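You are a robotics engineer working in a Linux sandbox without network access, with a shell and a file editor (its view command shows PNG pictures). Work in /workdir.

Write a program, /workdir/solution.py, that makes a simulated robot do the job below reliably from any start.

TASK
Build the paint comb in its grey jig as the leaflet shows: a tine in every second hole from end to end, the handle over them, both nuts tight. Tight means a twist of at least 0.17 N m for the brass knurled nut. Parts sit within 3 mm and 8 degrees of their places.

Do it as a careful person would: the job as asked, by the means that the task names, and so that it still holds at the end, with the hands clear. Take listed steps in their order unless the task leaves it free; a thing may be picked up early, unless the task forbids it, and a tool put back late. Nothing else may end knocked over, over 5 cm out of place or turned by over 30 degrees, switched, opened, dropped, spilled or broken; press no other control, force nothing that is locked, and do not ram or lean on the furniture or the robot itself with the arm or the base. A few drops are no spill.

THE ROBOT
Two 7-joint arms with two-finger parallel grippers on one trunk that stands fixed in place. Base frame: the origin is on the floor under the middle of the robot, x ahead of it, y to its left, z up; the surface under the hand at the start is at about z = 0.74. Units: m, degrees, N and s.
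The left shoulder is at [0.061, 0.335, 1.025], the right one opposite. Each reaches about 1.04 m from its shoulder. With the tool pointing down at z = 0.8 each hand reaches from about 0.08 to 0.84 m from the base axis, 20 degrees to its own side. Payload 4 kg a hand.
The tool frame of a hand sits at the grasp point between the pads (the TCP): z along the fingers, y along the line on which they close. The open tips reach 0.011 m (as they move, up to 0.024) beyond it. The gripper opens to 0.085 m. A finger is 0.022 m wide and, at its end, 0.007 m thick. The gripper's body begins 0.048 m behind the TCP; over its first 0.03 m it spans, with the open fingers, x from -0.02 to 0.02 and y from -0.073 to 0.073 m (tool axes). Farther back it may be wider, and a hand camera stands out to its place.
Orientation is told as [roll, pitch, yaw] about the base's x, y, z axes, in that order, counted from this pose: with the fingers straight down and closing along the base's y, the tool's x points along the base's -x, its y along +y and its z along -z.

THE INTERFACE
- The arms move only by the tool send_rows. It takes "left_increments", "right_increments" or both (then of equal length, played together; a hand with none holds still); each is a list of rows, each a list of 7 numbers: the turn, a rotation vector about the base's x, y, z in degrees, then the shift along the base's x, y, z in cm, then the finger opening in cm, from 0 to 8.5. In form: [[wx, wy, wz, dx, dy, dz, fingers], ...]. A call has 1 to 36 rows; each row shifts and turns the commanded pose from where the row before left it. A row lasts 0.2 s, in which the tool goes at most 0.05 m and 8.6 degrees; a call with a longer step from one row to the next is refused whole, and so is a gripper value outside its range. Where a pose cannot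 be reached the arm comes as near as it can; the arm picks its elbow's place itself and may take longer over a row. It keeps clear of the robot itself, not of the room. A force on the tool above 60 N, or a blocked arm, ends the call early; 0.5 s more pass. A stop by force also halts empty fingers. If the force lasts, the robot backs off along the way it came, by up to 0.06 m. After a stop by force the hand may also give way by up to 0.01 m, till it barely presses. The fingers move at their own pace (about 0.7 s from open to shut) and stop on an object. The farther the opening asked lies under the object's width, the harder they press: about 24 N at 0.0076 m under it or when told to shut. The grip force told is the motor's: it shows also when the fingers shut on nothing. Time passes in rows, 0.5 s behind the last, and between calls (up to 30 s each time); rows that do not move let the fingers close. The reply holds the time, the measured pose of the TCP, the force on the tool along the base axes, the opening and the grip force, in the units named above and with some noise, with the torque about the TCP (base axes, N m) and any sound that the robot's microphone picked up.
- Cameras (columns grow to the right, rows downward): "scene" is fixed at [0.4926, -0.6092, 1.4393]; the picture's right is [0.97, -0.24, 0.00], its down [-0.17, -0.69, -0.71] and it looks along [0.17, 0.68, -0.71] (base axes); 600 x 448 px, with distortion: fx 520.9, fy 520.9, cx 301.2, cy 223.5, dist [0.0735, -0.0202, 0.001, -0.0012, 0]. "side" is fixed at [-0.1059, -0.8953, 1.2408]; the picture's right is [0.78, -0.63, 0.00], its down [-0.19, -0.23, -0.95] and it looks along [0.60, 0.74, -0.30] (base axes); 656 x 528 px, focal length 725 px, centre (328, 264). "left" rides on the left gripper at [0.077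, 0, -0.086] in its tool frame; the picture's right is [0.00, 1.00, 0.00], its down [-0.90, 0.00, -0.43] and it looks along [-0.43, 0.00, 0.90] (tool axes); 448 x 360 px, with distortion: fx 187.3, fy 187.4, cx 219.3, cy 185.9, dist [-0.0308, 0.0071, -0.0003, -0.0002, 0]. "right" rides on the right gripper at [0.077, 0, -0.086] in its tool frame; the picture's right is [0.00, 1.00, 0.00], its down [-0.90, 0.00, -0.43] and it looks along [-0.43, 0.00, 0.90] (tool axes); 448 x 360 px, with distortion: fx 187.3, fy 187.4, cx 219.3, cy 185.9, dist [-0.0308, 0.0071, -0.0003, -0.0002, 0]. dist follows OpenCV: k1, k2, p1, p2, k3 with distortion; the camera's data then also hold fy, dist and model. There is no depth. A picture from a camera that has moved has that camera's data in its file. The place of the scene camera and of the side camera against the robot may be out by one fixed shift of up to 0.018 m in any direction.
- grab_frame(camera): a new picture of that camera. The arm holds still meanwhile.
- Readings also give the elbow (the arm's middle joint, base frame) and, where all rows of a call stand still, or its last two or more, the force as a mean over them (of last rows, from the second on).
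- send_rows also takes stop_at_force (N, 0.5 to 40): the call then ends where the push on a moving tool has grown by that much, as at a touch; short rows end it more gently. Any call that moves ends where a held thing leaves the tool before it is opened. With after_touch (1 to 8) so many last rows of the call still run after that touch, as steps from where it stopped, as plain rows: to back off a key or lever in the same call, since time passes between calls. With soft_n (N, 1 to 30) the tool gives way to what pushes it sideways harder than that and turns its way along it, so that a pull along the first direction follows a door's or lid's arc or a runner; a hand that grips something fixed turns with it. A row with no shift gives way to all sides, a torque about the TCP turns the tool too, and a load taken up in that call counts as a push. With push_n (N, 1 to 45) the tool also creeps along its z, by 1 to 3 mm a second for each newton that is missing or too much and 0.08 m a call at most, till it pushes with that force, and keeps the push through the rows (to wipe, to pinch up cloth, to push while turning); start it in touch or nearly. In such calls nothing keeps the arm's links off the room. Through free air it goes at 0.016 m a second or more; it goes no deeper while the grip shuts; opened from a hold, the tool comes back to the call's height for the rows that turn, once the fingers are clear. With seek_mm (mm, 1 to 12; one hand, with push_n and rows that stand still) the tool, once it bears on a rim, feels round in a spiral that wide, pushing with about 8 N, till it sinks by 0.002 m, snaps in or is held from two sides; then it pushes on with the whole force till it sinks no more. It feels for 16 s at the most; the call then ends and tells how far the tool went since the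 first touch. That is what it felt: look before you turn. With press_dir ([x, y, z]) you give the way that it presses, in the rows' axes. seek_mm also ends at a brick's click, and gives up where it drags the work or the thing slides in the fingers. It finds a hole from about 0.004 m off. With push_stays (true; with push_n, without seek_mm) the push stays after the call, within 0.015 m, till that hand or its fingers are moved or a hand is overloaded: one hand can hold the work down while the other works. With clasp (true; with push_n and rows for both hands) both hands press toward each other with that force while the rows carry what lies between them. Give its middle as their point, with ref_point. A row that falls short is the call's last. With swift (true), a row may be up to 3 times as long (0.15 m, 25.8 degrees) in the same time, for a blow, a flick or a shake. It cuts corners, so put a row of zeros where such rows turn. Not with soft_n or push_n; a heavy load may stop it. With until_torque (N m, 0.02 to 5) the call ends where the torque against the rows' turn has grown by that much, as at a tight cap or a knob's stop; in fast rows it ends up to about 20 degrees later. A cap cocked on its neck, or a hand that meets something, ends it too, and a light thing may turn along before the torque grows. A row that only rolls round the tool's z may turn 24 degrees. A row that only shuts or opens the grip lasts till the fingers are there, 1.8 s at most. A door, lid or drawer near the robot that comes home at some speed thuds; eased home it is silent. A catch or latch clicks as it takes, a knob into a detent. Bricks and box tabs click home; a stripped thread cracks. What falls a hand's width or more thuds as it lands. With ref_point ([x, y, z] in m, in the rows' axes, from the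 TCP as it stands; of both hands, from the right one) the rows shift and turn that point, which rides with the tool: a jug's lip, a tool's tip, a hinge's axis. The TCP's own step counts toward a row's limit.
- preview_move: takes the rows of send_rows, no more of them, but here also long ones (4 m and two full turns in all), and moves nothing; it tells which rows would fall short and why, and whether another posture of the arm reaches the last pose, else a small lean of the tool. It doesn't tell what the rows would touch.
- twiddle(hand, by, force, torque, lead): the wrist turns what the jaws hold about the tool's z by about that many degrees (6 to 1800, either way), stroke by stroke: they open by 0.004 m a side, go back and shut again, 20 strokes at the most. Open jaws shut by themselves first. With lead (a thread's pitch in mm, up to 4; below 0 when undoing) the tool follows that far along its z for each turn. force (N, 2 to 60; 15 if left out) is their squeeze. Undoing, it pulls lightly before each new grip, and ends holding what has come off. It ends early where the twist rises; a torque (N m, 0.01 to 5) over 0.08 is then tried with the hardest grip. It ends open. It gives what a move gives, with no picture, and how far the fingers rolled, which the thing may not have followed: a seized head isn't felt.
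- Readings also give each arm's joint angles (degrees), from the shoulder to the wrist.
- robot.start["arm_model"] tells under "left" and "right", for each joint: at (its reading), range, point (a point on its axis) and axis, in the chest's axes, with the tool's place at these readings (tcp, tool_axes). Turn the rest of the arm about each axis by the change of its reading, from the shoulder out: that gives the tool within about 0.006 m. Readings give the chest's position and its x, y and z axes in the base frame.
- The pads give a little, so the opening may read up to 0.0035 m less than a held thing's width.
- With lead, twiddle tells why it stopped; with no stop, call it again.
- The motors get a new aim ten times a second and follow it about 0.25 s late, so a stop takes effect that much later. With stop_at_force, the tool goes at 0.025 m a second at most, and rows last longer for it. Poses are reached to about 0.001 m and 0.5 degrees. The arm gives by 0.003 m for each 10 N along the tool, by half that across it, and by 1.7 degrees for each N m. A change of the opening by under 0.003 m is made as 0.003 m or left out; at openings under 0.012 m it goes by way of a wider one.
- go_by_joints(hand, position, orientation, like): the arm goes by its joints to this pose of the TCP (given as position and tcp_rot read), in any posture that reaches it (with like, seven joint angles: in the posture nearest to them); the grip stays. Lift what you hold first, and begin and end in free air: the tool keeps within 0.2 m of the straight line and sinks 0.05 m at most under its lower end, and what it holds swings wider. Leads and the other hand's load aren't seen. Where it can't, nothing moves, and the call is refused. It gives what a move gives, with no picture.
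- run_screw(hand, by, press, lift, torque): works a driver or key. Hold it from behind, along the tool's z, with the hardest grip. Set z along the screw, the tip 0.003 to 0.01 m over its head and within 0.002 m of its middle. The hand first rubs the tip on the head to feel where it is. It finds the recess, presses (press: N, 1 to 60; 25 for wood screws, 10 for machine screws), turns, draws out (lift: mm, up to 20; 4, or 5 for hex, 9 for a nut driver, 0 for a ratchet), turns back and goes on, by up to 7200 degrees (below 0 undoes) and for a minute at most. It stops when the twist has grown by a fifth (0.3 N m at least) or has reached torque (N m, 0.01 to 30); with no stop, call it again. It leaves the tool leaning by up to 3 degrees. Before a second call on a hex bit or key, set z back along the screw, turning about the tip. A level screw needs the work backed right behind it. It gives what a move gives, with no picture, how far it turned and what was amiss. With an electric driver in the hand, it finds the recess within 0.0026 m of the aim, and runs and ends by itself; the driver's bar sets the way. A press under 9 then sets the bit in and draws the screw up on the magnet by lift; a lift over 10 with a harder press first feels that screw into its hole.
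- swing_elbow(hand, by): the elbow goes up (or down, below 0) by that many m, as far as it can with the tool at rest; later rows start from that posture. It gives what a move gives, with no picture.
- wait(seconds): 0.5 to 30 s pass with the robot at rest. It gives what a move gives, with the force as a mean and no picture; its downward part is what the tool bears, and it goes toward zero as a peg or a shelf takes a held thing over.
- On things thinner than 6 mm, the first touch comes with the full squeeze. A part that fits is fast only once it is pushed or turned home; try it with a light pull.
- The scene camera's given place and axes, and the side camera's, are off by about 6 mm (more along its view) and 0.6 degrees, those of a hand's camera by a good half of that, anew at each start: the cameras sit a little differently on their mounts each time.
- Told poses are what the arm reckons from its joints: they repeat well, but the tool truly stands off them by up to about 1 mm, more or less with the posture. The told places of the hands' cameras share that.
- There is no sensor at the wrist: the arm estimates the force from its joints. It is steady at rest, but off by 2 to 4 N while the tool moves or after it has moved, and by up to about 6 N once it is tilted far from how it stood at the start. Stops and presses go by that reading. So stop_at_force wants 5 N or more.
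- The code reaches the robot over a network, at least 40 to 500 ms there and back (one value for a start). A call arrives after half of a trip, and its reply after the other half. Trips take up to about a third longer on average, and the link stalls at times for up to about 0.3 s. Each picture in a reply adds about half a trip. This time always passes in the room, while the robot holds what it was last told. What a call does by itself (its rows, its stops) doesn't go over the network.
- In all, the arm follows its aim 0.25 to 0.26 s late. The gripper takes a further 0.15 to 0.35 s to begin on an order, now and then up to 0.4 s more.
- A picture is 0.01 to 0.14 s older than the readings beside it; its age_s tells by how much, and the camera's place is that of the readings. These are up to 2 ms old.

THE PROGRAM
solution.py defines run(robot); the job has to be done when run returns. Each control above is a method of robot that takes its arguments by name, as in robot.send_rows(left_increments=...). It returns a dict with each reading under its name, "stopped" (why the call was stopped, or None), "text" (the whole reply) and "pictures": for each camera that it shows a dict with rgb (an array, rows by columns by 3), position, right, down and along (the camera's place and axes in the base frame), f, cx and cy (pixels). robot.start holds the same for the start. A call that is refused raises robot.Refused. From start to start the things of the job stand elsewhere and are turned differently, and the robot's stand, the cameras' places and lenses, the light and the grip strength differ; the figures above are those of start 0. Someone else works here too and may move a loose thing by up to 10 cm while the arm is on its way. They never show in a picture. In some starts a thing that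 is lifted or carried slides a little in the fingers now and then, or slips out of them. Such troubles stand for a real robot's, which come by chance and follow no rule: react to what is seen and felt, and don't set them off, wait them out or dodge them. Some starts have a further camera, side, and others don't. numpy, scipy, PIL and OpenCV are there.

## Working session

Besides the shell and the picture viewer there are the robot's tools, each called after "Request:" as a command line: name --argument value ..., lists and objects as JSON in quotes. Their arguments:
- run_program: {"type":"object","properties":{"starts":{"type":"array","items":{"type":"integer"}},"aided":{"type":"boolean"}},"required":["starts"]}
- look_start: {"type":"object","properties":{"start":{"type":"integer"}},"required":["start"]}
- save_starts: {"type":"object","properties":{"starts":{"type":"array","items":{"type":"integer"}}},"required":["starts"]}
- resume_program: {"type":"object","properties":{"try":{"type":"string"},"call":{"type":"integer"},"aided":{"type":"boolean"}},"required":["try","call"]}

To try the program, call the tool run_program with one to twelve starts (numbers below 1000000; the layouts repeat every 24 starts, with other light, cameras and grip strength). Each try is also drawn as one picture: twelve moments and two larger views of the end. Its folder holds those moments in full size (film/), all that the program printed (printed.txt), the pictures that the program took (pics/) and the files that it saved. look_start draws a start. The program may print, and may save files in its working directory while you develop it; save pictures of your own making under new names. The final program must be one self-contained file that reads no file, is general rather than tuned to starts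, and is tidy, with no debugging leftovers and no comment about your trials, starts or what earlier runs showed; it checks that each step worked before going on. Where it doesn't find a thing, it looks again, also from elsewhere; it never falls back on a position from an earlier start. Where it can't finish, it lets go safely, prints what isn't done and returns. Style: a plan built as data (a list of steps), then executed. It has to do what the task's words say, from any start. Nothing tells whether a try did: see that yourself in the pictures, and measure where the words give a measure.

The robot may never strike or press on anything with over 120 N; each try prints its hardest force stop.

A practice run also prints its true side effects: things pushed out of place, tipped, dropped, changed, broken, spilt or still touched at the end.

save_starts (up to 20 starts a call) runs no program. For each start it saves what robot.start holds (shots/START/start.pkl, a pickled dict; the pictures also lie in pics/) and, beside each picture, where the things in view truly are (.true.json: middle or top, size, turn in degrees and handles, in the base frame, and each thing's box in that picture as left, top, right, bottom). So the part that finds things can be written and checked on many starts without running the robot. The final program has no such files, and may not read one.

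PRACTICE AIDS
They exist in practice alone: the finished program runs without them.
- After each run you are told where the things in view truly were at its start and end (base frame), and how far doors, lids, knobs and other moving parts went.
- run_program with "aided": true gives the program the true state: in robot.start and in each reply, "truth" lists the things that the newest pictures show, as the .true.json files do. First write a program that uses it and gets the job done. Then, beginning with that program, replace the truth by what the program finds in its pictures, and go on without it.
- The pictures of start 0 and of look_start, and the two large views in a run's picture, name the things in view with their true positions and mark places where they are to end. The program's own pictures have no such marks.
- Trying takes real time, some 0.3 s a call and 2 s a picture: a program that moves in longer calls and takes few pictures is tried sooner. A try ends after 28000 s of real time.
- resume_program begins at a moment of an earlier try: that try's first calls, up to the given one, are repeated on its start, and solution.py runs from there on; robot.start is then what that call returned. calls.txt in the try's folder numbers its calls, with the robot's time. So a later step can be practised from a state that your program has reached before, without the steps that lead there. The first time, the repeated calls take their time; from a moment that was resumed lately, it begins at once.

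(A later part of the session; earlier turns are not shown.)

```bash
cd /workdir && sed -n 370,445p runs/069_start9/debug.txt | cut -c1-200; grep -n "def locate" -A48 src/b_vis.py; grep -n "def distinct" -A14 src/b_vis.py
```

```text
 349.6 #206 work (686.9 250.2 792.0|89.1 0.0 0.0) 0.54 0.27 (-0.3 -6.0 0.0|-1.0 0.0 0.0)
 353.3 #207    l 9 (561.7 101.3 1049.1|-0.1 0.1 -0.2) e[1.7 1.3 -0.9 -0.1 0.1 -0.2] F [0.53, -0.27, -1.08] Tz -0.04 w 0.018 30.0 j7 136.6   
 353.3 #208    view 65
 353.3 #208 held handle (-0.4 -0.0 -0.2|-0.1 0.0 0.0) 1.0 abs (0.8 0.7 -46.7|0.1 -0.5 0.0)
 353.3 #208 work (691.5 253.1 792.0|-89.6 0.0 0.0) 0.37 0.71 (4.4 3.7 0.0|-1.6 0.0 0.0)
 353.3 #208 work (687.0 282.8 792.0|90.1 0.0 0.0) 0.43 0.07 (-0.5 -6.4 0.0|0.0 0.0 0.0)
 353.3 #208 work (681.5 251.3 792.0|-89.8 0.0 0.0) 0.51 0.01 (1.7 -10.1 0.0|-0.2 0.0 0.0)
 358.3 #209    l 15 (561.8 621.4 1049.2|54.1 0.3 -0.1) e[1.8 1.4 -0.8 -0.4 0.3 -0.1] F [0.16, 0.11, -0.85] Tz 0.05 w 0.018 30.2 j7 142.8   
 358.3 #210    view 66
 358.3 #210 held handle (0.5 -0.3 -0.1|0.0 0.0 -0.0) 1.0 abs (1.3 0.4 -46.8|0.1 -0.5 0.0)
 362.2 #211    l 12 (421.5 250.8 1049.3|11.0 0.2 -0.1) e[1.5 0.8 -0.7 -0.5 0.2 -0.1] F [-0.01, 0.6, -1.27] Tz 0.05 w 0.018 30.2 j7 140.3   
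 362.2 #212    view 67
 362.2 #212 held handle (-0.2 0.4 0.0|0.0 0.0 -0.0) 0.99 abs (1.1 0.8 -46.8|0.2 -0.5 0.0)
 362.2 #212 work (655.5 18.5 792.0|-0.5 0.0 0.0) 0.81 0.79 (-0.0 16.7 0.0|-0.5 0.0 0.0)
 362.2 #212 work (655.5 18.5 792.0|-0.4 0.0 0.0) 0.78 0.76 (-0.1 0.2 0.0|0.2 0.0 0.0)
 362.2 #212 work (655.4 18.5 792.0|-0.4 0.0 0.0) 0.8 0.76 (-0.0 -0.0 0.0|0.0 0.0 0.0)
 362.2 #212 SETBACK set the handle over the tines the jig was not seen to stand still with its parts 
 366.8 #213    l 14 (400.4 17.6 821.8|90.1 0.7 0.1) e[-0.6 0.6 -0.2 0.1 0.2 0.1] F [1.18, 0.85, -1.66] Tz 0.05 w 0.018 30.3 j7 39.3   
 366.8 #213 rest (400.0 18.5 740.0|90.0 0.0 0.0) (400.8 17.0 786.8|89.8 0.5 -0.0)
 369.9 #214    l 12 (400.9 17.3 787.4|90.1 0.3 0.0) e[-0.1 0.3 1.4 0.1 -0.2 0.0] F [1.1, 1.3, 2.5] Tz -0.01 w 0.018 30.4 j7 38.7  6 
 370.7 #215    l 1 (400.8 17.2 787.4|90.1 0.4 0.0) e[-0.2 0.2 0.4 0.1 -0.1 0.0] F [0.8, 0.4, 0.9] Tz 0.0 w 0.018 30.7 j7 38.7   
 372.0 #216    l 1 (400.8 17.2 787.4|90.1 0.4 0.0) e[-0.2 0.2 0.4 0.1 -0.1 0.0] F [0.75, 0.1, 0.43] Tz 0.01 w 0.0259 0.1 j7 38.6   
 373.4 #217    l 4 (400.4 17.5 837.7|90.2 0.4 0.0) e[-0.6 0.5 0.7 0.2 -0.1 0.0] F [-0.3, 0.5, -1.1] Tz -0.04 w 0.0259 0.0 j7 39.5   
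 377.3 #218    l 16 (324.5 16.8 890.6|2.2 0.3 -0.1) e[-0.5 0.8 0.6 0.2 0.3 -0.1] F [0.7, -0.19, -0.37] Tz 0.03 w 0.0852 0.1 j7 107.4   
 377.3 #219    view 68
 380.8 #220    l 13 (402.8 -55.0 889.8|91.8 0.2 0.2) e[-0.2 1.0 -0.2 -0.2 0.2 0.2] F [-0.21, -0.12, -0.05] Tz -0.04 w 0.0852 0.0 j7 34.7   
 380.8 #221    view 69
 384.3 #222    l 13 (474.7 21.8 889.9|-177.9 0.3 0.2) e[-0.3 0.8 -0.1 0.1 0.3 0.2] F [0.11, -0.63, -0.49] Tz 0.01 w 0.0852 0.1 j7 -30.0   
 384.3 #223    view 70
 387.8 #224    l 13 (396.0 94.0 890.5|-88.1 0.3 0.0) e[-1.0 0.0 0.5 -0.1 0.3 0.0] F [-0.31, 0.85, 0.4] Tz 0.07 w 0.0852 0.1 j7 -104.8   
 387.8 #225    view 71
 387.8 #225 locate handle [((401.1 18.6 740.2|-89.8 0.1 -0.0), (0.97))]
 387.8 #225 stock handle [(401.1 18.6 740.2|-89.8 0.1 -0.0)] 
 390.6 #226    l 8 (633.0 90.3 890.0|-73.1 0.2 -0.2) e[-1.0 0.3 0.0 -0.1 0.2 -0.2] F [0.67, -0.18, 0.53] Tz 0.03 w 0.0852 0.0 j7 -111.9   
 390.6 #227    view 72
 394.1 #228    l 13 (697.1 52.7 889.9|-162.9 0.3 -0.2) e[-0.9 -0.3 -0.1 0.1 0.3 -0.2] F [-0.48, -0.01, 0.1] Tz -0.06 w 0.0852 0.0 j7 -35.7   
 394.1 #229    view 73
 397.6 #230    l 13 (648.2 -36.4 890.6|107.0 0.2 -0.3) e[-1.8 -0.4 0.6 0.0 0.2 -0.3] F [0.04, -0.38, -0.26] Tz 0.06 w 0.0852 0.1 j7 43.7   
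 397.6 #231    view 74
 401.1 #232    l 13 (582.3 -3.4 890.3|17.0 0.3 -0.1) e[-1.7 -0.4 0.3 0.0 0.3 -0.1] F [1.56, 0.86, -0.08] Tz -0.04 w 0.0852 0.0 j7 127.6   
 401.1 #233    view 75
 401.1 #233 locate bar [((681.8 243.4 783.9|-87.0 10.1 -0.8), (0.2)), ((644.2 -18.8 755.5|178.7 -0.0 -65.5), (0.08))]
 401.1 #233 stock bar [] 
 404.2 #234    l 3 (616.2 -22.5 889.6|17.0 0.3 0.0) e[-1.8 -0.5 -0.4 0.0 0.3 0.0] F [0.58, 0.21, 0.32] Tz 0.03 w 0.0852 0.0 j7 128.3   
 404.2 #235    view 76
 407.7 #236    l 13 (650.9 -34.4 890.0|107.2 0.3 0.0) e[-1.1 -0.4 0.0 0.2 0.3 0.0] F [-0.17, -0.22, -0.21] Tz -0.11 w 0.0852 0.1 j7 43.0   
 407.7 #237    view 77
 411.2 #238    l 13 (695.1 50.1 890.3|-163.1 0.2 0.0) e[-1.9 -0.9 0.3 -0.1 0.2 0.0] F [1.1, -0.04, 0.25] Tz -0.01 w 0.0852 0.1 j7 -35.4   
 411.2 #239    view 78
 414.7 #240    l 13 (666.9 71.1 889.8|-73.1 0.4 0.1) e[-1.1 -0.9 -0.2 -0.1 0.4 0.1] F [0.9, 0.25, -1.27] Tz -0.07 w 0.0852 0.1 j7 -117.2   
 414.7 #241    view 79
 414.7 #241 locate bar [((684.7 165.5 797.8|90.8 -29.0 -0.6), (0.1)), ((649.0 -27.3 761.1|178.7 0.5 148.1), (0.07))]
 414.7 #241 stock bar [] 
 418.9 #242    l 8 (443.1 74.6 890.2|-85.5 0.3 -0.1) e[-0.9 -0.4 0.2 0.0 0.3 -0.1] F [0.02, 0.25, -0.32] Tz 0.02 w 0.0852 0.1 j7 -107.8   
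 418.9 #243    view 80
 422.4 #244    l 13 (524.8 5.2 890.0|-175.5 0.3 -0.1) e[-0.2 -0.8 0.0 0.0 0.3 -0.1] F [0.26, -0.01, -0.14] Tz -0.03 w 0.0852 0.0 j7 -34.1   
 422.4 #245    view 81
 425.9 #246    l 13 (455.2 -76.9 889.9|94.5 0.4 -0.2) e[-0.8 -1.9 -0.1 0.0 0.4 -0.2] F [1.13, 0.4, -0.72] Tz -0.06 w 0.0852 0.0 j7 33.2   
 425.9 #247    view 82
 429.4 #248    l 13 (374.2 -7.1 890.2|4.8 0.3 0.1) e[-0.8 -1.1 0.2 0.3 0.3 0.1] F [1.1, 0.84, -0.88] Tz -0.05 w 0.0852 0.1 j7 106.0   
 429.4 #249    view 83
 429.4 #249 locate bar [((620.7 -22.5 750.6|178.0 2.2 -34.6), (0.04))]
 429.4 #249 stock bar [] 
 433.5 #250    l 11 (631.3 221.5 890.5|39.2 0.1 -0.1) e[-0.7 -1.5 0.5 0.2 0.1 -0.1] F [0.47, -0.32, -0.17] Tz 0.01 w 0.0852 0.1 j7 116.9   
 433.5 #251    view 84
 437.0 #252    l 13 (735.6 210.5 890.1|129.2 0.1 0.0) e[-1.4 -1.5 0.1 0.2 0.1 0.0] F [-0.17, 0.04, -0.15] Tz 0.11 w 0.0852 0.1 j7 39.3   
 437.0 #253    view 85
 440.5 #254    l 13 (746.8 314.9 890.6|-140.8 0.3 0.0) e[-1.2 -2.1 0.6 0.2 0.3 0.0] F [0.24, 0.14, -0.68] Tz -0.01 w 0.0852 0.1 j7 -38.2   
 440.5 #255    view 86
 444.0 #256    l 13 (641.9 328.7 890.2|-51.0 0.1 -0.3) e[-1.1 0.7 0.2 0.0 0.1 -0.3] F [0.43, -0.49, -0.04] Tz -0.11 w 0.0852 0.1 j7 -115.6   
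 444.0 #257    view 87
 444.0 #257 locate bar [((690.2 251.3 798.9|90.0 -0.1 -27.4), (0.91)), ((894.9 281.1 817.4|77.9 -2.6 0.1), (0.06)), ((656.3 216.8 837.9|-71.8 -22.3 -29.9), (0.06)), ((713.4 164.4 755.4|168.2 57.1 -5.9
 444.0 #257 stock bar [] 
 452.0 #258    l 11 (409.7 480.1 1020.0|-37.7 0.3 -0.3) e[-0.3 0.1 0.0 -0.2 0.3 -0.3] F [-0.33, 1.05, -0.48] Tz -0.03 w 0.0852 0.1 j7 -109.2   
 454.7 #259    r 10 (643.1 -327.2 889.9|51.2 -0.0 0.1) e[0.1 0.8 -0.1 0.2 -0.0 0.1] F [-0.86, 0.21, 0.19] Tz 0.05 w 0.0852 0.1 j7 -114.5   
 454.7 #260    view 88
447:def locate(views, model, around, radius, known):
448-    """Poses and scores of things of this kind, however they lie, that several views show among known things."""
449-    solids = [solid for other, pose in known for solid in other.placed(pose)]
450-    alike = [apply(pose, solid) for other, pose in known if other.tint == model.tint for solid in other.solids]
451-    views = [view.without(alike).of(model) for view in views]
452-    fits = []
453-    for middle, direction in carve(views, model, around, radius, solids):
454-        clear = [view.without(solids, above=middle[2] + 0.015) for view in views]
455-        if model.is_round:
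456-            pose, score = (fit_tine if model is TINE else fit_nut)(clear, middle)
457-            fits.append((pose, 0.5 * score + 0.65 * coverage(clear, model, pose)))
458-        else:
459-            fits.append(fit_long(clear, model, middle, direction))
460-    trace("locate", model.name, [(brief(p), round(q, 2)) for p, q in fits]) #DBG
461-    for view in views: view.items += [(model, p, "%.2f" % q) for p, q in fits] #DBG
462-    return fits
463-
464-
465-def board_points(views, around):
466-    """Points just under the top of the boards, as far as the views show these round a pose."""
467-    xs, ys = (0.004 * (round(middle / 0.004) + np.arange(-40, 41)) for middle in around[:2, 3])
468-    grid = box(xs, ys, (BOARD - 0.002,)).reshape(len(xs), len(ys), 3)
469-    votes = sum(view.sample((view.tints["board"] - 0.4) * view.open, view.project(grid)) for view in views)
470-    return grid[ndimage.binary_dilation(votes > 1)]
471-
472-
473-def adjust_mount(things, freedom, points, sightings):
474-    """Finds how a camera truly sits on its hand from things that it saw from several sides.
475-
476-    A sighting is a view, a thing's number and the pixels of these points of it.
477-    Returns the mount, the things as they were found and the typical miss in pixels.
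478-    """
479-    def placed(step):
480-        return [thing @ nudge(part) for thing, part in zip(things, step[6:].reshape(-1, 6))]
481-
482-    def misses(step):
483-        poses = placed(step)
484-        for view in {view for view, _, _ in sightings}:
485-            view.remount(nudge(step[:6]))
486-        return np.ravel([view.project(apply(poses[k], points)) - pixels for view, k, pixels in sightings])
487-
488-    freedom = np.r_[leeway(3, 3, 6, 0.4, 0.4, 0.4), np.tile(freedom, len(things))]
489-    step = np.zeros(len(freedom))
490-    for _ in range(4):
491-        step = solve(lambda trial: misses(trial) / 0.3, freedom, step)
492-    return nudge(step[:6]), placed(step), float(np.percentile(abs(misses(step)), 80))
493-
494-
308:def distinct(model, fits):
309-    """Of poses with their scores, the good ones that are not the same thing again, the surest first."""
310-    poses = []
311-    for pose, score in sorted(fits, key=lambda entry: -entry[1]):
312-        if score > model.least_score and all(apart(pose, other) > model.plan[1] * 0.7 for other in poses):
313-            poses.append(pose)
314-    return poses[:model.count]
315-
316-
317-def find(view, model, around, radius):
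318-    """The poses of the upright things of this kind that one view shows within a radius of a pose."""
319-    fits = [refit(view, model, guess, model.freedom)
320-            for guess in candidates(view, model, model.levels[0], around[:2, 3], radius)]
321-    trace("find", model.name, [(brief(p), round(q, 2)) for p, q in fits if q > 0.3]) #DBG
322-    view.items += [(model, p, "%.2f" % q) for p, q in fits] #DBG
```

```bash
cd /workdir && sed -n 270,312p runs/069_start0/debug.txt | cut -c1-200; cat dev/burylab.py | head -80
```

```text
 283.5 #174    r 4 (573.6 68.6 889.5|-11.4 -0.0 0.2) e[0.6 -1.4 -0.5 0.1 -0.0 0.2] F [1.05, -0.31, -0.32] Tz 0.06 w 0.0853 0.1 j7 106.5   
 283.5 #175    view 47
 286.9 #176    r 13 (611.9 89.8 889.3|-101.5 0.2 0.2) e[-0.1 -1.2 -0.7 0.0 0.2 0.2] F [1.45, 0.06, -0.12] Tz 0.1 w 0.0853 0.0 j7 28.8   
 286.9 #177    view 48
 290.2 #178    r 13 (665.9 7.9 889.7|168.6 0.1 0.0) e[-0.1 -2.1 -0.3 0.1 0.1 0.0] F [1.0, 0.17, -0.22] Tz 0.16 w 0.0853 0.1 j7 -51.8   
 290.2 #179    view 49
 293.6 #180    r 13 (632.0 -18.2 889.4|78.5 0.2 -0.1) e[0.0 -0.2 -0.6 0.0 0.2 -0.1] F [0.58, 0.08, 0.72] Tz 0.01 w 0.0853 0.1 j7 -145.7   
 293.6 #181    view 50
 293.6 #181 shaft (648.2 54.0 762.2|89.5 80.0 0.0) 80.0 763.2 0.58 0.71
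 293.6 #181 shaft (431.4 188.7 746.5|16.0 90.0 0.0) 90.0 746.5 0.4 0.2
 293.6 #181 locate tine [((648.2 54.0 762.2|89.5 80.0 0.0), (0.79)), ((431.4 188.7 746.3|16.0 84.5 0.0), (0.3))]
 293.6 #181 stock tine [(648.2 54.0 762.2|89.5 80.0 0.0)] 
 293.6 #181 plan tine (648.2 54.0 762.2|89.5 80.0 0.0) relay inf None
 293.6 #181 SETBACK put a tine into hole 9 the bar is in the way of the tine 
 297.6 #182    r 3 (613.2 -25.1 890.8|79.0 -0.0 0.0) e[-0.8 -0.1 0.8 0.0 -0.0 0.0] F [1.11, 0.08, 0.83] Tz 0.02 w 0.0853 0.0 j7 -147.9   
 297.6 #183    view 51
 301.0 #184    r 13 (662.9 13.3 890.8|168.8 -0.1 0.3) e[-1.1 0.3 0.8 -0.2 -0.1 0.3] F [0.85, 0.85, -0.01] Tz 0.13 w 0.0853 0.1 j7 -51.9   
 301.0 #185    view 52
 304.4 #186    r 13 (607.0 95.6 890.6|-101.0 0.2 0.3) e[-1.0 -0.4 0.6 0.0 0.2 0.3] F [-0.47, -0.01, -0.9] Tz 0.15 w 0.0853 0.1 j7 28.6   
 304.4 #187    view 53
 307.7 #188    r 13 (553.8 62.7 890.5|-11.3 0.3 0.1) e[-1.2 -0.3 0.5 -0.3 0.3 0.1] F [0.5, 0.2, 0.12] Tz 0.14 w 0.0853 0.1 j7 102.0   
 307.7 #189    view 54
 307.7 #189 locate bar [((628.4 13.9 792.6|-89.9 0.0 -0.0), (0.38)), ((649.5 184.5 752.8|-141.1 52.0 -90.5), (0.0))]
 307.7 #189 stock bar [] 
 312.5 #190    r 4 (617.2 21.5 890.6|-17.0 0.1 0.0) e[-0.8 -0.5 0.6 0.0 0.1 0.0] F [1.54, -0.38, -0.24] Tz -0.02 w 0.0853 0.1 j7 108.0   
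 312.5 #191    view 55
 315.9 #192    r 13 (651.3 33.6 891.1|-107.1 0.1 0.2) e[-0.7 -0.4 1.1 -0.1 0.1 0.2] F [0.51, -0.27, 1.36] Tz -0.08 w 0.0853 0.1 j7 28.7   
 315.9 #193    view 56
 319.2 #194    r 13 (696.7 -50.4 890.8|163.0 0.2 0.0) e[-0.3 0.6 0.8 0.0 0.2 0.0] F [0.48, -0.52, 0.17] Tz 0.0 w 0.0853 0.0 j7 -51.2   
 319.2 #195    view 57
 322.6 #196    r 13 (668.1 -72.2 890.3|73.0 0.1 0.2) e[0.1 -0.2 0.3 0.0 0.1 0.2] F [-0.03, 0.55, 0.06] Tz 0.18 w 0.0853 0.0 j7 -145.7   
 322.6 #197    view 58
 322.6 #197 locate bar [((628.3 14.1 792.4|-89.9 -0.1 -0.1), (0.34)), ((846.2 73.3 809.4|84.4 10.5 -0.1), (0.1))]
 322.6 #197 stock bar [] 
 327.8 #198    r 8 (444.1 -75.0 890.7|85.4 0.3 0.2) e[0.1 0.0 0.7 -0.1 0.3 0.2] F [-0.05, -1.15, -0.24] Tz 0.1 w 0.0853 0.1 j7 -160.2   
 327.8 #199    view 59
 331.2 #200    r 13 (525.9 -5.0 890.4|175.3 0.1 0.3) e[0.9 1.0 0.4 -0.2 0.1 0.3] F [0.6, -0.53, 0.05] Tz 0.09 w 0.0853 0.1 j7 -74.1   
 331.2 #201    view 60
 334.5 #202    r 13 (456.3 76.0 890.7|-94.7 0.1 0.1) e[0.3 1.0 0.7 -0.2 0.1 0.1] F [1.26, -0.94, -0.23] Tz 0.2 w 0.0853 0.0 j7 0.2   
 334.5 #203    view 61
 337.9 #204    r 13 (374.9 6.6 890.8|-4.5 0.1 0.2) e[-0.1 0.6 0.8 0.0 0.1 0.2] F [1.14, -1.03, 0.19] Tz 0.12 w 0.0853 0.0 j7 71.4   
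 337.9 #205    view 62
 337.9 #205 locate bar [((628.0 13.9 792.2|-89.9 -0.0 0.0), (0.33))]

# ---- lab: a tine is hidden under the bar, or the bar is cocked behind the job's back
def _rng(job): return np.random.default_rng(int(job.robot.start['pictures']['scene']['rgb'].astype(int).sum())%99991)
_B=dict(stage=0)
def bury(job):
    rng=_rng(job)
    if _B['stage']==0:
        if not job.hand.load:
            if TINE in job.lost: job.search(TINE)
            lying=[p for p in job.loose[TINE] if tilt(p)>60]
            thing=(lying or job.loose[TINE])[0]
            hold=job.plan(TINE,thing,None); job.pick(TINE,thing,hold,True)
            if not lying or tilt(hold.pose)>20: job.put_down(hold.hand); raise Setback('lab: laid down')
        hand=job.hand; cur=hand.pose@hand.held
        back=np.sign(job.work[0,1]) if abs(job.work[0,1])>.3 else rng.choice([-1,1])
        spot=apply(job.work,(rng.uniform(-.025,.025),back*rng.uniform(.002,.012),0)); spot[2]=TABLE+.010+LYING_HEIGHT+.001
        opts=[]
        for t in (0,180):
            R=frame(yaw=angles(job.work)[0]+t+rng.uniform(-15,15)-bearing(cur[:2,2]))@cur
            R=shift(*(spot-apply(R,TINE.middle)))@R; opts.append(R@inverse(hand.held))
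        P=min(opts,key=lambda P:abs(hand.twist(P))+3000*np.linalg.norm(hand.shortfall(P)))
        hand.travel(raised(P,.07),over=job.skyline()); hand.feel(hand.nearest(P),.004); hand.rise(.001); hand.release(); hand.rise(.09)
        _B['stage']=1; trace('BURIED',brief(inverse(job.work)@P@hand.held))
def cock(job):
    rng=_rng(job); saved=list(job.fitted); job.fitted=[]; job.riding=len(saved)-1
    try:
        thing=job.work.copy(); job.loose[BAR]=[thing]
        hold=job.plan(BAR,thing,None); job.pick(BAR,thing,hold,True); hand=hold.hand
        s=rng.choice([-1,1]); opts=[job.work@frame((0,-s*.0105,.007),roll=-s*26)@inverse(hand.held) for s in (-1,1)]
        P=min(opts,key=lambda P:np.linalg.norm(hand.shortfall(P))+rng.uniform(0,.001))
        hand.move(raised(P,.02)); hand.feel(P,.002); hand.release(); hand.back_off(.06)
    except Setback as e: trace('LAB',e)
    finally:
        trace('COCKED'); job.fitted=saved; job.riding=0; job.lost.clear(); job.loose[BAR]=[]
_run3=run
def run(robot):
    mode=LABMODE[layout_of(robot)]
    if mode=='bury': PLAN[:]=PLAN[:3]+[('bury',bury)]+PLAN[3:10]
    else: PLAN[:]=PLAN[:4+mode]+[('cock',cock)]+PLAN[4+mode:10]
    _run3(robot)
def layout_of(robot): return layout_id(robot)
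LABMODE={0:"bury",2:"bury",12:"bury",10:"bury",19:"bury",5:"bury",21:"bury",9:5}
ATTEMPTS=10
_perform=perform
def perform(job,name,action,*a):
    n=[0]
    _prep=job.prepare
    def count(e):
        n[0]=n[0]+1 if 'no hand' in str(e) or 'was found' in str(e) else 0
        if n[0]>=2: trace('GAVE UP',e); raise KeyboardInterrupt
        Job.recover(job,e)
    job.recover=count
    try: return _perform(job,name,action,*a)
    except KeyboardInterrupt: return False
    finally: del job.recover
```

```bash
cd /workdir && python tmp/sv.py 2 1.6 069_start9:64,65,66,67 && cat src/a_geo.py | sed -n 120,282p
```

```text
STUD_PLACES = (-0.094, 0.094)
STUD_HEIGHT = 0.031
SHAFT = 0.048
HEAD_HEIGHT = 0.011
LYING_TILT = 84.5             # of a tine that lies on its head's rim and its tip
LYING_HEIGHT = 0.0068         # of the middle of its head then
PLATE_HEIGHT = 0.019          # of the handle, where the nuts bear
NUT_HEIGHT = 0.011
THREAD_PITCH = 0.001
THREAD_LENGTH = 0.006         # from where a nut first rests down to the handle


@dataclass(frozen=True)
class Grip:
    """A place on a thing for the fingers."""
    centre: tuple
    axis: int                 # the axis of the thing along which they close; on round things 1 is any across its z
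    width: float
    depth: float              # how far the fingertips go past the centre
    cost: float = 0.0


@dataclass(frozen=True, eq=False)
class Model:
    name: str
    tint: str                 # the colour class of its surface
    solids: tuple             # convex pieces, as their corners
    plan: tuple               # length and width seen from above, and the height of that outline
    levels: tuple             # the heights at which it stands upright, the likeliest first
    freedom: np.ndarray       # how far it may be from a first guess
    least_score: float
    count: int = 1
    rods: tuple = ()          # thin steel parts, which its silhouette leaves out: x, radius and the ends' heights
    holes: tuple = ()
    bore: float = 0.0
    grips: tuple = ()

    @property
    def is_round(self):
        return self.plan[0] == self.plan[1]

    @property
    def middle(self):
        return np.array([0, 0, max(solid[:, 2].max() for solid in self.solids) / 2])

    def placed(self, pose):
        rods = [drum(radius, heights, x) for x, radius, heights in self.rods]
        return [apply(pose, solid) for solid in (*self.solids, *rods)]

    def moved(self, pose):
        return replace(self, solids=tuple(apply(pose, solid) for solid in self.solids), rods=(),
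                       holes=tuple(apply(pose, hole) for hole in self.holes))


JIG = Model("jig", "dark",
            (box(span(0.135), span(0.05), (0, 0.010)),
             *(box((s * 0.0875, s * 0.1158), span(0.0205), (0.010, POCKET_FLOOR + POCKET_DEPTH)) for s in (-1, 1))),
            (0.27, 0.10, 0.010), (TABLE,), leeway(10, 10, 0, 0, 0, 4), 0.6)
BAR = Model("bar", "beech", (box(span(0.11), span(0.014), (0, BAR_HEIGHT)),),
            (0.22, 0.030, 0.012), (BOARD, TABLE), leeway(10, 10, 5, 0, 1.5, 4), 0.55,
            rods=tuple((x, 0.003, (BAR_HEIGHT, BAR_HEIGHT + STUD_HEIGHT)) for x in STUD_PLACES),
            holes=tuple((k * HOLE_PITCH, 0, BAR_HEIGHT) for k in range(-4, 5)), bore=0.0044,
            grips=tuple(Grip((x, 0, 0.008), axis, width, depth, 400 * abs(x)) for x in (0, -0.03, 0.03, -0.06, 0.06)
                        for axis, width, depth in ((1, 0.028, 0.004), (2, BAR_HEIGHT, 0.001))))
HANDLE = Model("handle", "teal",
               (box(span(0.1098), span(0.0138), (HEAD_HEIGHT, PLATE_HEIGHT)),
                box(span(0.042), span(0.0077), (PLATE_HEIGHT, 0.0442)),
                *(box((s * 0.082, s * 0.1098), span(0.0138), (0, HEAD_HEIGHT)) for s in (-1, 1))),
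               (0.22, 0.030, 0.017), (BOARD, TABLE), leeway(10, 10, 5, 0, 2.5, 4), 0.55,
               holes=tuple((x, 0, PLATE_HEIGHT) for x in STUD_PLACES), bore=0.007,
               grips=(Grip((0, 0, 0.0316), 1, 0.018, 0.0086),
                      *(Grip((x, 0, 0.0278), 2, 0.0335, 0.003, 400 * abs(x)) for x in (0, -0.028, 0.028)),
                      *(Grip((x, 0, 0.015), 1, 0.028, 0.004, 40 + 400 * abs(x)) for x in (0, -0.06, 0.06))))
RACK = Model("rack", "beech", (box(span(0.11), span(0.011), (0, RACK_HEIGHT)),),
             (0.22, 0.030, 0.040), (BOARD,), leeway(10, 10, 0, 0, 0, 4), 0.5)
TINE = Model("tine", "green", (drum(0.0063, (0, HEAD_HEIGHT)),),
             (0.014, 0.014, 0.0055), (BOARD + RACK_HEIGHT, TABLE + POCKET_FLOOR + BAR_HEIGHT), leeway(5, 5, 0), 0.6,
             count=5, rods=((0, 0.002, (-SHAFT, 0)),),
             grips=(Grip((0, 0, 0.0055), 1, 0.013, 0.0038), Grip((0, 0, -0.0185), 2, SHAFT + HEAD_HEIGHT, 0.0032, 170),
                    Grip((0, 0, -0.015), 1, 0.004, 0.0034, 200), Grip((0, 0, -0.028), 1, 0.004, 0.0023, 220)))
NUT = Model("nut", "brass", (drum(0.0123, (0, NUT_HEIGHT)),),
            (0.026, 0.026, 0.0055), (BOARD, TABLE), leeway(5, 5, 0), 0.6, count=2,
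            grips=(Grip((0, 0, 0.0055), 1, 0.0245, 0.0035),))
STUD = Model("stud", "not teal", (drum(0.003, (0, STUD_HEIGHT - PLATE_HEIGHT)),),
             (0.006, 0.006, 0.012), (), leeway(2.5, 2.5, 0), 0.5)
RIDERS = replace(TINE, name="tines in a loose bar", rods=(),
                 solids=(box(span(0.08), span(0.012), (BAR_HEIGHT, SHAFT + HEAD_HEIGHT + 0.003)),))
OTHER_FACE = frame((0, 0, NUT_HEIGHT), roll=180)


def on_clear_table(pose):
    """Whether a thing lies on the strip of bare table in front of the robot."""
    return pose[0, 3] < 0.425 and pose[2, 3] < TABLE + 0.015


@lru_cache(maxsize=64)
def filling(model):
    """Points that fill a thing."""
    points = []
    for solid in model.placed(np.eye(4)):
        low, high = solid.min(0), solid.max(0)
        inside = box(*(np.linspace(a, b, int((b - a) / 0.008) + 2) for a, b in zip(low, high)))
        if len(solid) > 8:
            out = inside[:, :2] - (low + high)[:2] / 2
            inside[:, :2] -= out * (1 - (high - low)[0] / np.maximum(2 * np.hypot(*out.T), (high - low)[0]))[:, None]
        points.append(inside)
    return np.vstack(points)


# ------------------------------------------------------------------ the gripper

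def fingertip(opening):
    """How far the fingertips reach beyond the TCP."""
    return np.sqrt(0.0568 ** 2 - (opening / 2 - 0.00545) ** 2) - 0.032


def finger_solids(opening):
    """The fingers and their links, as convex pieces in the frame of the hand."""
    tip, half = -fingertip(opening), opening / 2
    solids = [box(span(0.02), span(0.04), (0.055, 0.08))]
    for s in (-1, 1):
        pad = box(span(0.011), (s * half, s * (half + 0.007)), (tip, tip + 0.038))
        back = box(span(0.008), (s * (half + 0.007), s * (half + 0.018)), (tip + 0.014, tip + 0.05))
        joint = box(span(0.0195), (s * (half + 0.003), s * (half + 0.016)), (tip + 0.044, tip + 0.06))
        link = box(span(0.014), (s * (half + 0.016), s * (half + 0.036)), (tip + 0.046, tip + 0.06))
        knuckle = box(span(0.0195), (s * 0.010, s * (0.045 + half / 2)), (0.066, 0.08))
        solids += [np.vstack([pad, back]), np.vstack([joint, link, knuckle])]
    return solids


@lru_cache
def gripper_hulls(opening):
    body = box(span(0.045), span(0.045), (0.08, 0.25))
    camera = box((-0.105, -0.04), span(0.045), (0.072, 0.125))
    return [(solid, np.unique(ConvexHull(solid).equations.round(6), axis=0))
            for solid in finger_solids(opening) + [body, camera]]


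def lowest(solids):
    return min(solid[:, 2].min() for solid in solids)


def underside(hand_pose, opening):
    """The height of the gripper's lowest point."""
    return lowest(apply(hand_pose, solid) for solid, _ in gripper_hulls(opening))


def clearance(hand_pose, opening, points):
    """The distance from the gripper to the nearest of the points, up to a centimetre; those under it do not count."""
    local = apply(inverse(hand_pose), points[points[:, 2] > underside(hand_pose, opening) - 0.001])
    local = local[(abs(local[:, 1]) < 0.09) & (abs(local[:, 0] + 0.03) < 0.085)]
    return min((faces[:, :3] @ local.T + faces[:, 3:]).max(0).min(initial=0.01) for _, faces in gripper_hulls(opening))


@lru_cache(maxsize=None)
def grasp(grip, lean):
    """The pose of a leaning hand, counted from a grip's centre, which lies midway between the pads' edges."""
    slope = max(tan(radians(abs(lean))), 1e-6)
    ahead = (min(grip.depth / slope, 0.022 * hypot(1, slope) - grip.depth * slope) - grip.depth * slope) / 2
    sign = 1 if lean > 0 else -1
    return frame((-sign * ahead, 0, -grip.depth), lean=lean) @ shift(sign * 0.011, 0, fingertip(grip.width))
```

View /workdir/tmp/a.png

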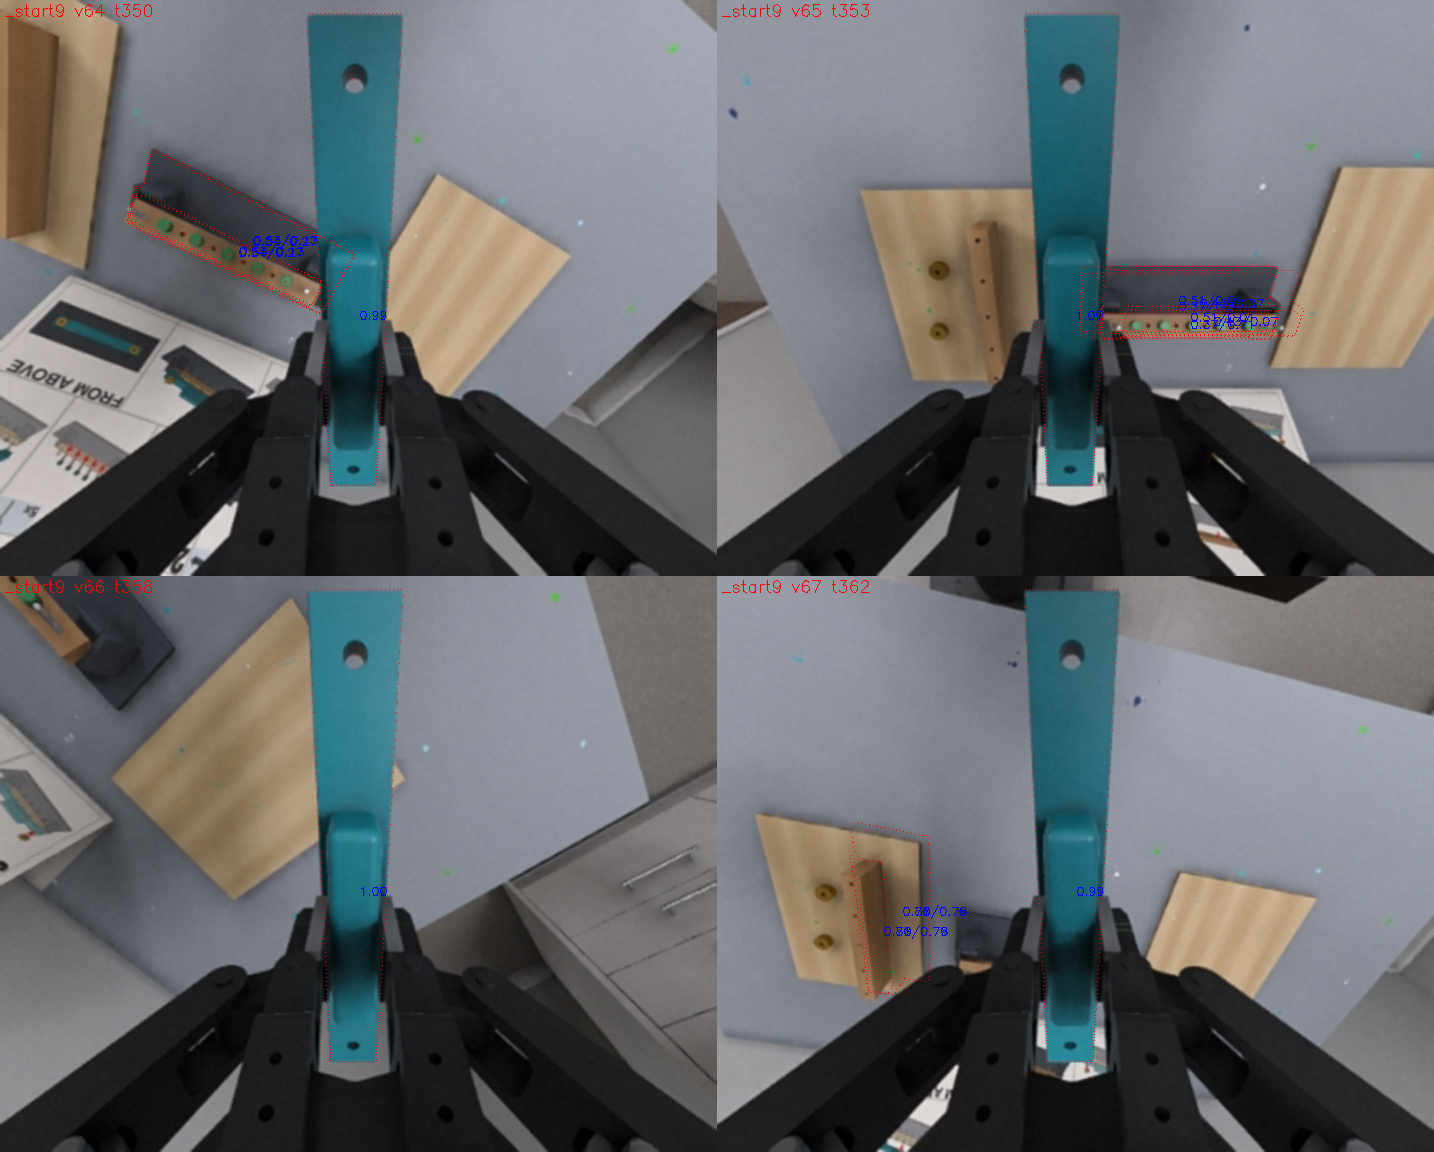

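```bash
cd /workdir && sed -n 1,306p src/b_vis.py
```

```text
# ------------------------------------------------------------------ seeing

class View:
    """One picture of a hand's camera, with its colour classes and the part that the hand hides."""

    def __init__(self, picture, hand_pose, opening, mount):
        u, _, vt = np.linalg.svd(np.array([picture["right"], picture["down"], picture["along"]], float).T)
        self.told = np.eye(4)
        self.told[:3, :3], self.told[:3, 3] = u @ vt, picture["position"]
        self.focal = np.array([picture["f"], picture.get("fy", picture["f"])])
        self.centre = np.array([picture["cx"], picture["cy"]])
        self.dist = np.array(picture.get("dist", np.zeros(5)), float)
        self.remount(mount)
        self.rgb = cv2.GaussianBlur(np.asarray(picture["rgb"], np.float32), (0, 0), 0.6)
        self.open = np.ones(self.rgb.shape[:2], np.float32)
        self.hide([apply(hand_pose, solid) for solid in finger_solids(opening)])
        self.tints = self._classify()
        self.items = remember_view(picture, hand_pose, opening, mount) #DBG

    def remount(self, mount):
        self.camera = self.told @ mount
        self.to_camera = inverse(self.camera)

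    def _classify(self):
        """Colour classes from 0 to 1, judged against the grey of the table."""
        shades = np.log(self.rgb + 4) @ np.float32([(1, 0, 1 / 3), (-1, -1, 1 / 3), (0, 1, 1 / 3)])
        red, blue, light = np.moveaxis(shades, 2, 0)
        table = (self.open > 0) & (abs(red) < 0.15) & (abs(blue - 0.05) < 0.14) & (light > 4.5) & (light < 5.45)
        if table.sum() > 500:
            red, blue, light = np.moveaxis(shades - np.median(shades[table], 0), 2, 0)
        else:
            red, blue, light = red, blue - 0.05, light - 5.0
        plain = ramp(abs(red) + abs(blue - 0.03), 0.30, 0.18)
        yellow = ramp(-blue - 1.6 * red, 0.12, 0.35) * ramp(red, -0.12, -0.02)
        teal = ramp(red, -0.08, -0.35) * ramp(blue - 0.3 * red, -0.08, 0.04)
        warm = ramp(-blue, 0.12, 0.22) * ramp(red, -0.02, 0.05)
        wide = ndimage.maximum_filter(ndimage.uniform_filter(warm, 61) > 0.7, 61)
        glaring = warm * ~wide * ramp(self.rgb[..., 0], 243, 253)    # in glare, only its width tells beech from a board
        return {"dark": ramp(light, -0.05, -0.55) * plain,
                "beech": np.maximum(ramp(red + 0.35 * blue, 0.085, 0.145) * ramp(red, 0.10, 0.18), glaring),
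                "board": ramp(np.hypot(red - 0.18, blue + 0.29), 0.12, 0.06),
                "teal": teal,
                "not teal": 1 - teal,
                "green": ramp(red, 0.05, -0.30) * ramp(blue - 0.3 * red, -0.03, -0.12),
                "brass": np.maximum(yellow, ramp(light, 0.33, 0.45) * ramp(red, 0.14, 0.08))}

    def project(self, points):
        local = apply(self.to_camera, points)
        depth = np.maximum(local[..., 2], 0.005)
        x, y = np.clip(local[..., 0] / depth, -9, 9), np.clip(local[..., 1] / depth, -9, 9)
        k1, k2, p1, p2, k3 = self.dist
        r = np.minimum(x * x + y * y, 3.0)
        scale = 1 + r * (k1 + r * (k2 + r * k3))
        return np.stack([x * scale + 2 * p1 * x * y + p2 * (r + 2 * x * x),
                         y * scale + 2 * p2 * x * y + p1 * (r + 2 * y * y)], -1) * self.focal + self.centre

    def hide(self, solids):
        """Leaves out the parts of the picture that these convex solids cover."""
        for solid in solids:
            hull = cv2.convexHull(np.round(self.project(solid)).astype(np.int32))
            cv2.fillConvexPoly(self.open, hull, 0.0)
            cv2.polylines(self.open, [hull], True, 0.0, 3)

    def without(self, solids, above=0.0):
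        view = copy.copy(self)
        view.open = self.open.copy()
        view.hide([solid for solid in solids if solid[:, 2].max() > above])
        return view

    def of(self, model):
        """The view without the heads of the tines, if these may be sticking in the thing."""
        view = copy.copy(self)
        if model.name == BAR.name:
            view.open = self.open * (cv2.dilate(self.tints["green"], np.ones((5, 5))) < 0.3)
        return view

    @staticmethod
    def sample(image, pixels):
        pixels = np.asarray(pixels, np.float32)
        flat = pixels.reshape(len(pixels), -1, 2)
        values = cv2.remap(np.asarray(image, np.float32), flat[..., 0], flat[..., 1], cv2.INTER_LINEAR)
        return values.reshape(pixels.shape[:-1] + image.shape[2:])

    def shows(self, pixels):
        return self.sample(self.open, pixels) > 0.99


@dataclass
class Marks:
    """Points of a model, each measured in a view along one direction."""
    view: View
    points: np.ndarray
    directions: np.ndarray
    places: np.ndarray
    spread: float             # pixels
    worth: np.ndarray         # what each mark adds to the proof of the sides, and of the ends

    def misses(self, pose):
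        return (self.view.project(apply(pose, self.points)) * self.directions).sum(1) - self.places

    def agreement(self, pose):
        sides, ends = self.worth[abs(self.misses(pose)) < 1.2].sum(0)
        return min(sides, 1) * (0.4 + 0.6 * min(ends, 1))


def outline(view, model, pose):
    """Points on the model's silhouette and the outward directions there."""
    hulls = []
    for solid in model.solids:
        pixels = view.project(apply(pose, solid))
        order = cv2.convexHull(pixels.astype(np.float32), returnPoints=False).ravel()
        corners, pixels = solid[order], pixels[order]
        sides = np.roll(pixels, -1, 0) - pixels
        lengths = np.linalg.norm(sides, axis=1) + 1e-9
        hulls.append((corners, pixels, np.c_[sides[:, 1], -sides[:, 0]] / lengths[:, None], lengths))
    points, directions = [], []
    for corners, _, normals, lengths in hulls:
        counts = np.clip(np.round(lengths / 2.5), 1, 80).astype(int)
        side = np.repeat(np.arange(len(counts)), counts)
        along = np.concatenate([(np.arange(n) + 0.5) / n for n in counts])[:, None]
        points.append(corners[side] * (1 - along) + np.roll(corners, -1, 0)[side] * along)
        directions.append(normals[side])
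    points, directions = np.vstack(points), np.vstack(directions)
    beyond = view.project(apply(pose, points)) + 0.7 * directions
    free = np.ones(len(points), bool)
    for _, pixels, normals, _ in hulls:
        free &= (beyond @ normals.T - (pixels * normals).sum(1)).max(1) > 0
    return points[free], directions[free]


def profiles(view, model, pose, reach):
    """Looks along lines across the silhouette. Returns its marks, the lines' steps and how edge-like these are."""
    points, directions = outline(view, model, pose)
    pixels = view.project(apply(pose, points))
    steps = np.arange(-reach - 2, reach + 2.1, 0.5)
    lines = pixels[:, None] + steps[None, :, None] * directions[:, None]
    colour, tint, shown = view.sample(view.rgb, lines), view.sample(view.tints[model.tint], lines), view.shows(lines)
    slope = np.linalg.norm(colour[:, 2:] - colour[:, :-2], axis=2)
    crest = (slope / (ndimage.maximum_filter1d(slope, 7) + 1e-6)) ** 2
    sharp = slope / (ndimage.uniform_filter1d(colour[:, 1:-1].mean(2), 13) + 4)
    # beside a dark thing there may be a shadow that is darker still
    if model.tint == "dark":
        leaving = ramp(tint[:, :-8], 0.0, 0.2) * ramp(sharp[:, 3:-3], 0.03, 0.11)
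    else:
        leaving = ramp(tint[:, :-8] - tint[:, 8:], 0.1, 0.5) * ramp(sharp[:, 3:-3], 0.005, 0.04)
    shown = shown[:, :-8] & shown[:, 8:]
    merit = np.where(shown, crest[:, 3:-3] * leaving, 0.25)
    in_view = shown[:, shown.shape[1] // 2]
    lengthwise = view.project(apply(pose, points + (0.001, 0, 0))) - pixels
    at_end = abs((lengthwise * directions).sum(1)) > 0.6 * np.linalg.norm(lengthwise, axis=1)
    groups = np.c_[~at_end, at_end] | model.is_round
    worth = groups / np.maximum(groups[in_view].sum(0), np.maximum(groups.sum(0) * (0.4, 0.25), 1))
    return Marks(view, points, directions, (pixels * directions).sum(1), 0.5, worth), steps[4:-4], merit


def edge_marks(view, model, pose, reach):
    """Finds the model's silhouette within reach pixels of where the pose puts it."""
    marks, steps, merit = profiles(view, model, pose, reach + 1)
    best = (merit * np.exp(-0.5 * (steps / (reach + 0.5)) ** 2))[:, 2:-2].argmax(1)
    window = best[:, None] + np.arange(5)
    peak = np.take_along_axis(merit, window, 1)
    weights = np.maximum(peak - 0.4 * peak.max(1, keepdims=True), 0) + 1e-9
    found = peak[:, 2] > 0.35
    places = marks.places + (weights * steps[window]).sum(1) / weights.sum(1)
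    worth = marks.worth[found]
    if model.is_round:
        worth[:, 1] = 1 / max(found.sum(), 1)
    return Marks(view, marks.points[found], marks.directions[found], places[found], marks.spread, worth)


def hole_marks(view, model, pose, reach):
    """Finds the model's holes, as colourless spots, within reach pixels of where the pose puts them."""
    points, places, expected = [], [], 0
    for hole in model.holes:
        centre = apply(pose, hole)
        pixel = view.project(centre)
        radius = view.focal[0] * model.bore / 2 / max(apply(view.to_camera, centre)[2], 0.05)
        size = int(reach + 1.7 * radius + 3)
        grid = np.dstack(np.meshgrid(np.arange(-size, size + 1), np.arange(-size, size + 1))) + np.round(pixel)
        distance = np.linalg.norm(grid - pixel, axis=2)
        if radius < 1.4 or not view.shows(grid)[distance < radius + 2].all():
            continue
        expected += 1
        colour = view.sample(view.rgb, grid) @ np.float32((-1, 1, 0) if model.tint == "teal" else (1, 0, -1))
        palest = np.where(distance <= reach, cv2.GaussianBlur(colour, (0, 0), 0.6 * radius), np.inf).argmin()
        spot = grid.reshape(-1, 2)[palest]
        for _ in range(2):
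            distance = np.linalg.norm(grid - spot, axis=2)
            core, ring = distance < 1.2 * radius + 1.2, abs(distance - 1.3 * radius - 2) < 1
            around = np.median(colour[ring])
            depth = around - colour[core].min()
            weights = ramp(around - colour, 0.25 * depth, 0.6 * depth + 1e-6) * core + 1e-9
            spot = (weights[..., None] * grid).sum((0, 1)) / weights.sum()
        if depth > 0.15 * around > 0 and np.percentile(colour[ring], 15) > around - 0.6 * depth:
            points += [hole, hole]
            places += list(spot)
    return Marks(view, np.reshape(points, (-1, 3)), np.tile(np.eye(2), (len(points) // 2, 1)), np.array(places),
                 0.15, np.full((len(points), 2), 0.5 / max(expected, 1)))


def gradient(misses, freedom, step):
    """How the misses change when each part of a step changes by as much as it is free to."""
    error = misses(step)
    return np.array([misses(step + 0.01 * change) - error for change in np.diag(freedom)[freedom > 0]]).T / 0.01


def solve(misses, freedom, step):
    """Improves a step by robust least squares; each of its parts is expected to lie within its freedom."""
    free, slopes = freedom > 0, gradient(misses, freedom, step)
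    scaled = step[free] / freedom[free]
    error = misses(step) - slopes @ scaled
    for tolerance in (8, 4, 2, 2, 2):
        weights = 1 / (1 + ((error + slopes @ scaled) / tolerance) ** 2)
        scaled = -np.linalg.solve(slopes.T @ (weights[:, None] * slopes) + np.eye(free.sum()),
                                  slopes.T @ (weights * error))
    step = np.zeros(len(step))
    step[free] = scaled * freedom[free]
    return step


def consensus(sights, guess, freedom):
    """The step from a guess that puts most of the silhouettes on edges. A sight is a view and a model."""
    reach, slopes, merits = 24, [], []
    for view, model in sights:
        marks, _, merit = profiles(view, model, guess, reach)
        slopes.append(gradient(lambda step: marks.misses(guess @ nudge(step)), freedom, np.zeros(6)))
        merits.append(merit * (marks.worth @ (0.6, 0.4))[:, None] / len(sights))
    slopes, merits = np.vstack(slopes).astype(np.float32), np.vstack(merits)
    scatter = np.random.default_rng(0).normal(size=(2400, slopes.shape[1])).astype(np.float32)
    best, rows = 0 * scatter[:1], np.arange(len(slopes))
    for scale in (1, 0.3, 0.1, 0.04):
        blur = np.clip(0.4 * scale * np.linalg.norm(slopes, axis=1).mean(), 1, 6)
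        trials = np.vstack([best, np.resize(best, scatter.shape) + scale * scatter])
        columns = np.clip(2 * (trials @ slopes.T + reach) + 0.5, 0, 4 * reach).astype(np.intp)
        scores = ndimage.gaussian_filter1d(merits, blur)[rows, columns].sum(1) * np.hypot(1, blur / 2)
        best = trials[np.argsort(0.01 * (trials ** 2).sum(1) - scores)[:int(60 * scale) + 4]]
    step = np.zeros(6)
    step[freedom > 0] = best[0] * freedom[freedom > 0]
    return step


def polish(sights, guess, freedom, step, finder, reaches):
    """Draws a step from a guess onto marks. Returns the step and how well it agrees, from 0 to 1."""
    for reach in reaches:
        found = [finder(view, model, guess @ nudge(step), reach) for view, model in sights]
        step = solve(lambda trial: np.hstack([marks.misses(guess @ nudge(trial)) / marks.spread for marks in found]),
                     freedom, step)
    return step, np.mean([marks.agreement(guess @ nudge(step)) for marks in found])


def fit(sights, guess, freedom):
    """Fits a thing by its silhouette and then, more finely, by its holes. Returns its pose and a score up to 1."""
    sights = [(view.of(model), model) for view, model in sights
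              if view.shows(view.project(apply(guess, filling(model)))).mean() > 0.1]
    if not sights:
        return guess, 0.0
    step, score = polish(sights, guess, freedom, consensus(sights, guess, freedom), edge_marks, (2, 1.5))
    pose = guess @ nudge(step)
    drilled = [(view, model) for view, model in sights if model.holes]
    if drilled and score > 0.2:
        step, agreement = polish(drilled, pose, freedom / 4, np.zeros(6), hole_marks, (3, 2))
        if agreement > 0.6:
            return pose @ nudge(step), score + 0.3 * (1 - score)
    return pose, score


def refit(view, model, guess, freedom):
    return fit([(view, model)], guess, freedom)


def recheck(view, model, pose, freedom):
    """Fits a thing again, however it lies, with a freedom that is counted from the level."""
    level = frame(pose[:3, 3], angles(pose)[0])
    lie = inverse(level) @ pose
    found, score = refit(view, model.moved(lie), level, freedom)
    return found @ lie, score


def candidates(view, model, level, around, radius):
    """Level poses, best first, where the model's plan covers a patch of its own colour."""
    length, width, height = model.plan
    cell = 0.003 if length > 0.1 else 0.0015
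    count = fft.next_fast_len(int((2 * radius + length + 0.03) / cell))
    axis = (np.arange(count) - count // 2) * cell
    x, y = np.meshgrid(axis, axis)
    pixels = view.project(np.dstack([x + around[0], y + around[1], np.full(x.shape, level + height)]))
    evidence = (view.sample(view.tints[model.tint], pixels) - 0.4) * view.shows(pixels)
    spectrum = fft.rfft2(evidence.astype(np.float32))
    best, yaws = np.full(x.shape, -1.0), np.zeros(x.shape)
    for yaw in np.arange(0, 180, 4) if length > width else [0]:
        c, s = np.cos(np.radians(yaw)), np.sin(np.radians(yaw))
        outside = (np.maximum(abs(c * x + s * y) - length / 2, abs(c * y - s * x) - width / 2)
                   if length > width else np.hypot(x, y) - width / 2)
        inner, band = outside < 0, (outside > 0.003) & (outside < 0.003 + min(0.012, width / 2))
        kernel = fft.ifftshift(inner / inner.sum() - band / band.sum()).astype(np.float32)
        score = fft.irfft2(spectrum * fft.rfft2(kernel), x.shape)
        yaws[score > best] = yaw
        best = np.maximum(best, score)
    best[np.hypot(x, y) > radius] = -1
    poses = []
    while len(poses) < model.count + 2 and best.max() > 0.25:
        k = np.unravel_index(best.argmax(), best.shape)
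        poses.append(frame((x[k] + around[0], y[k] + around[1], level), yaws[k]))
        best[np.hypot(x - x[k], y - y[k]) < max(0.015, length / 3)] = -1
    return poses
```

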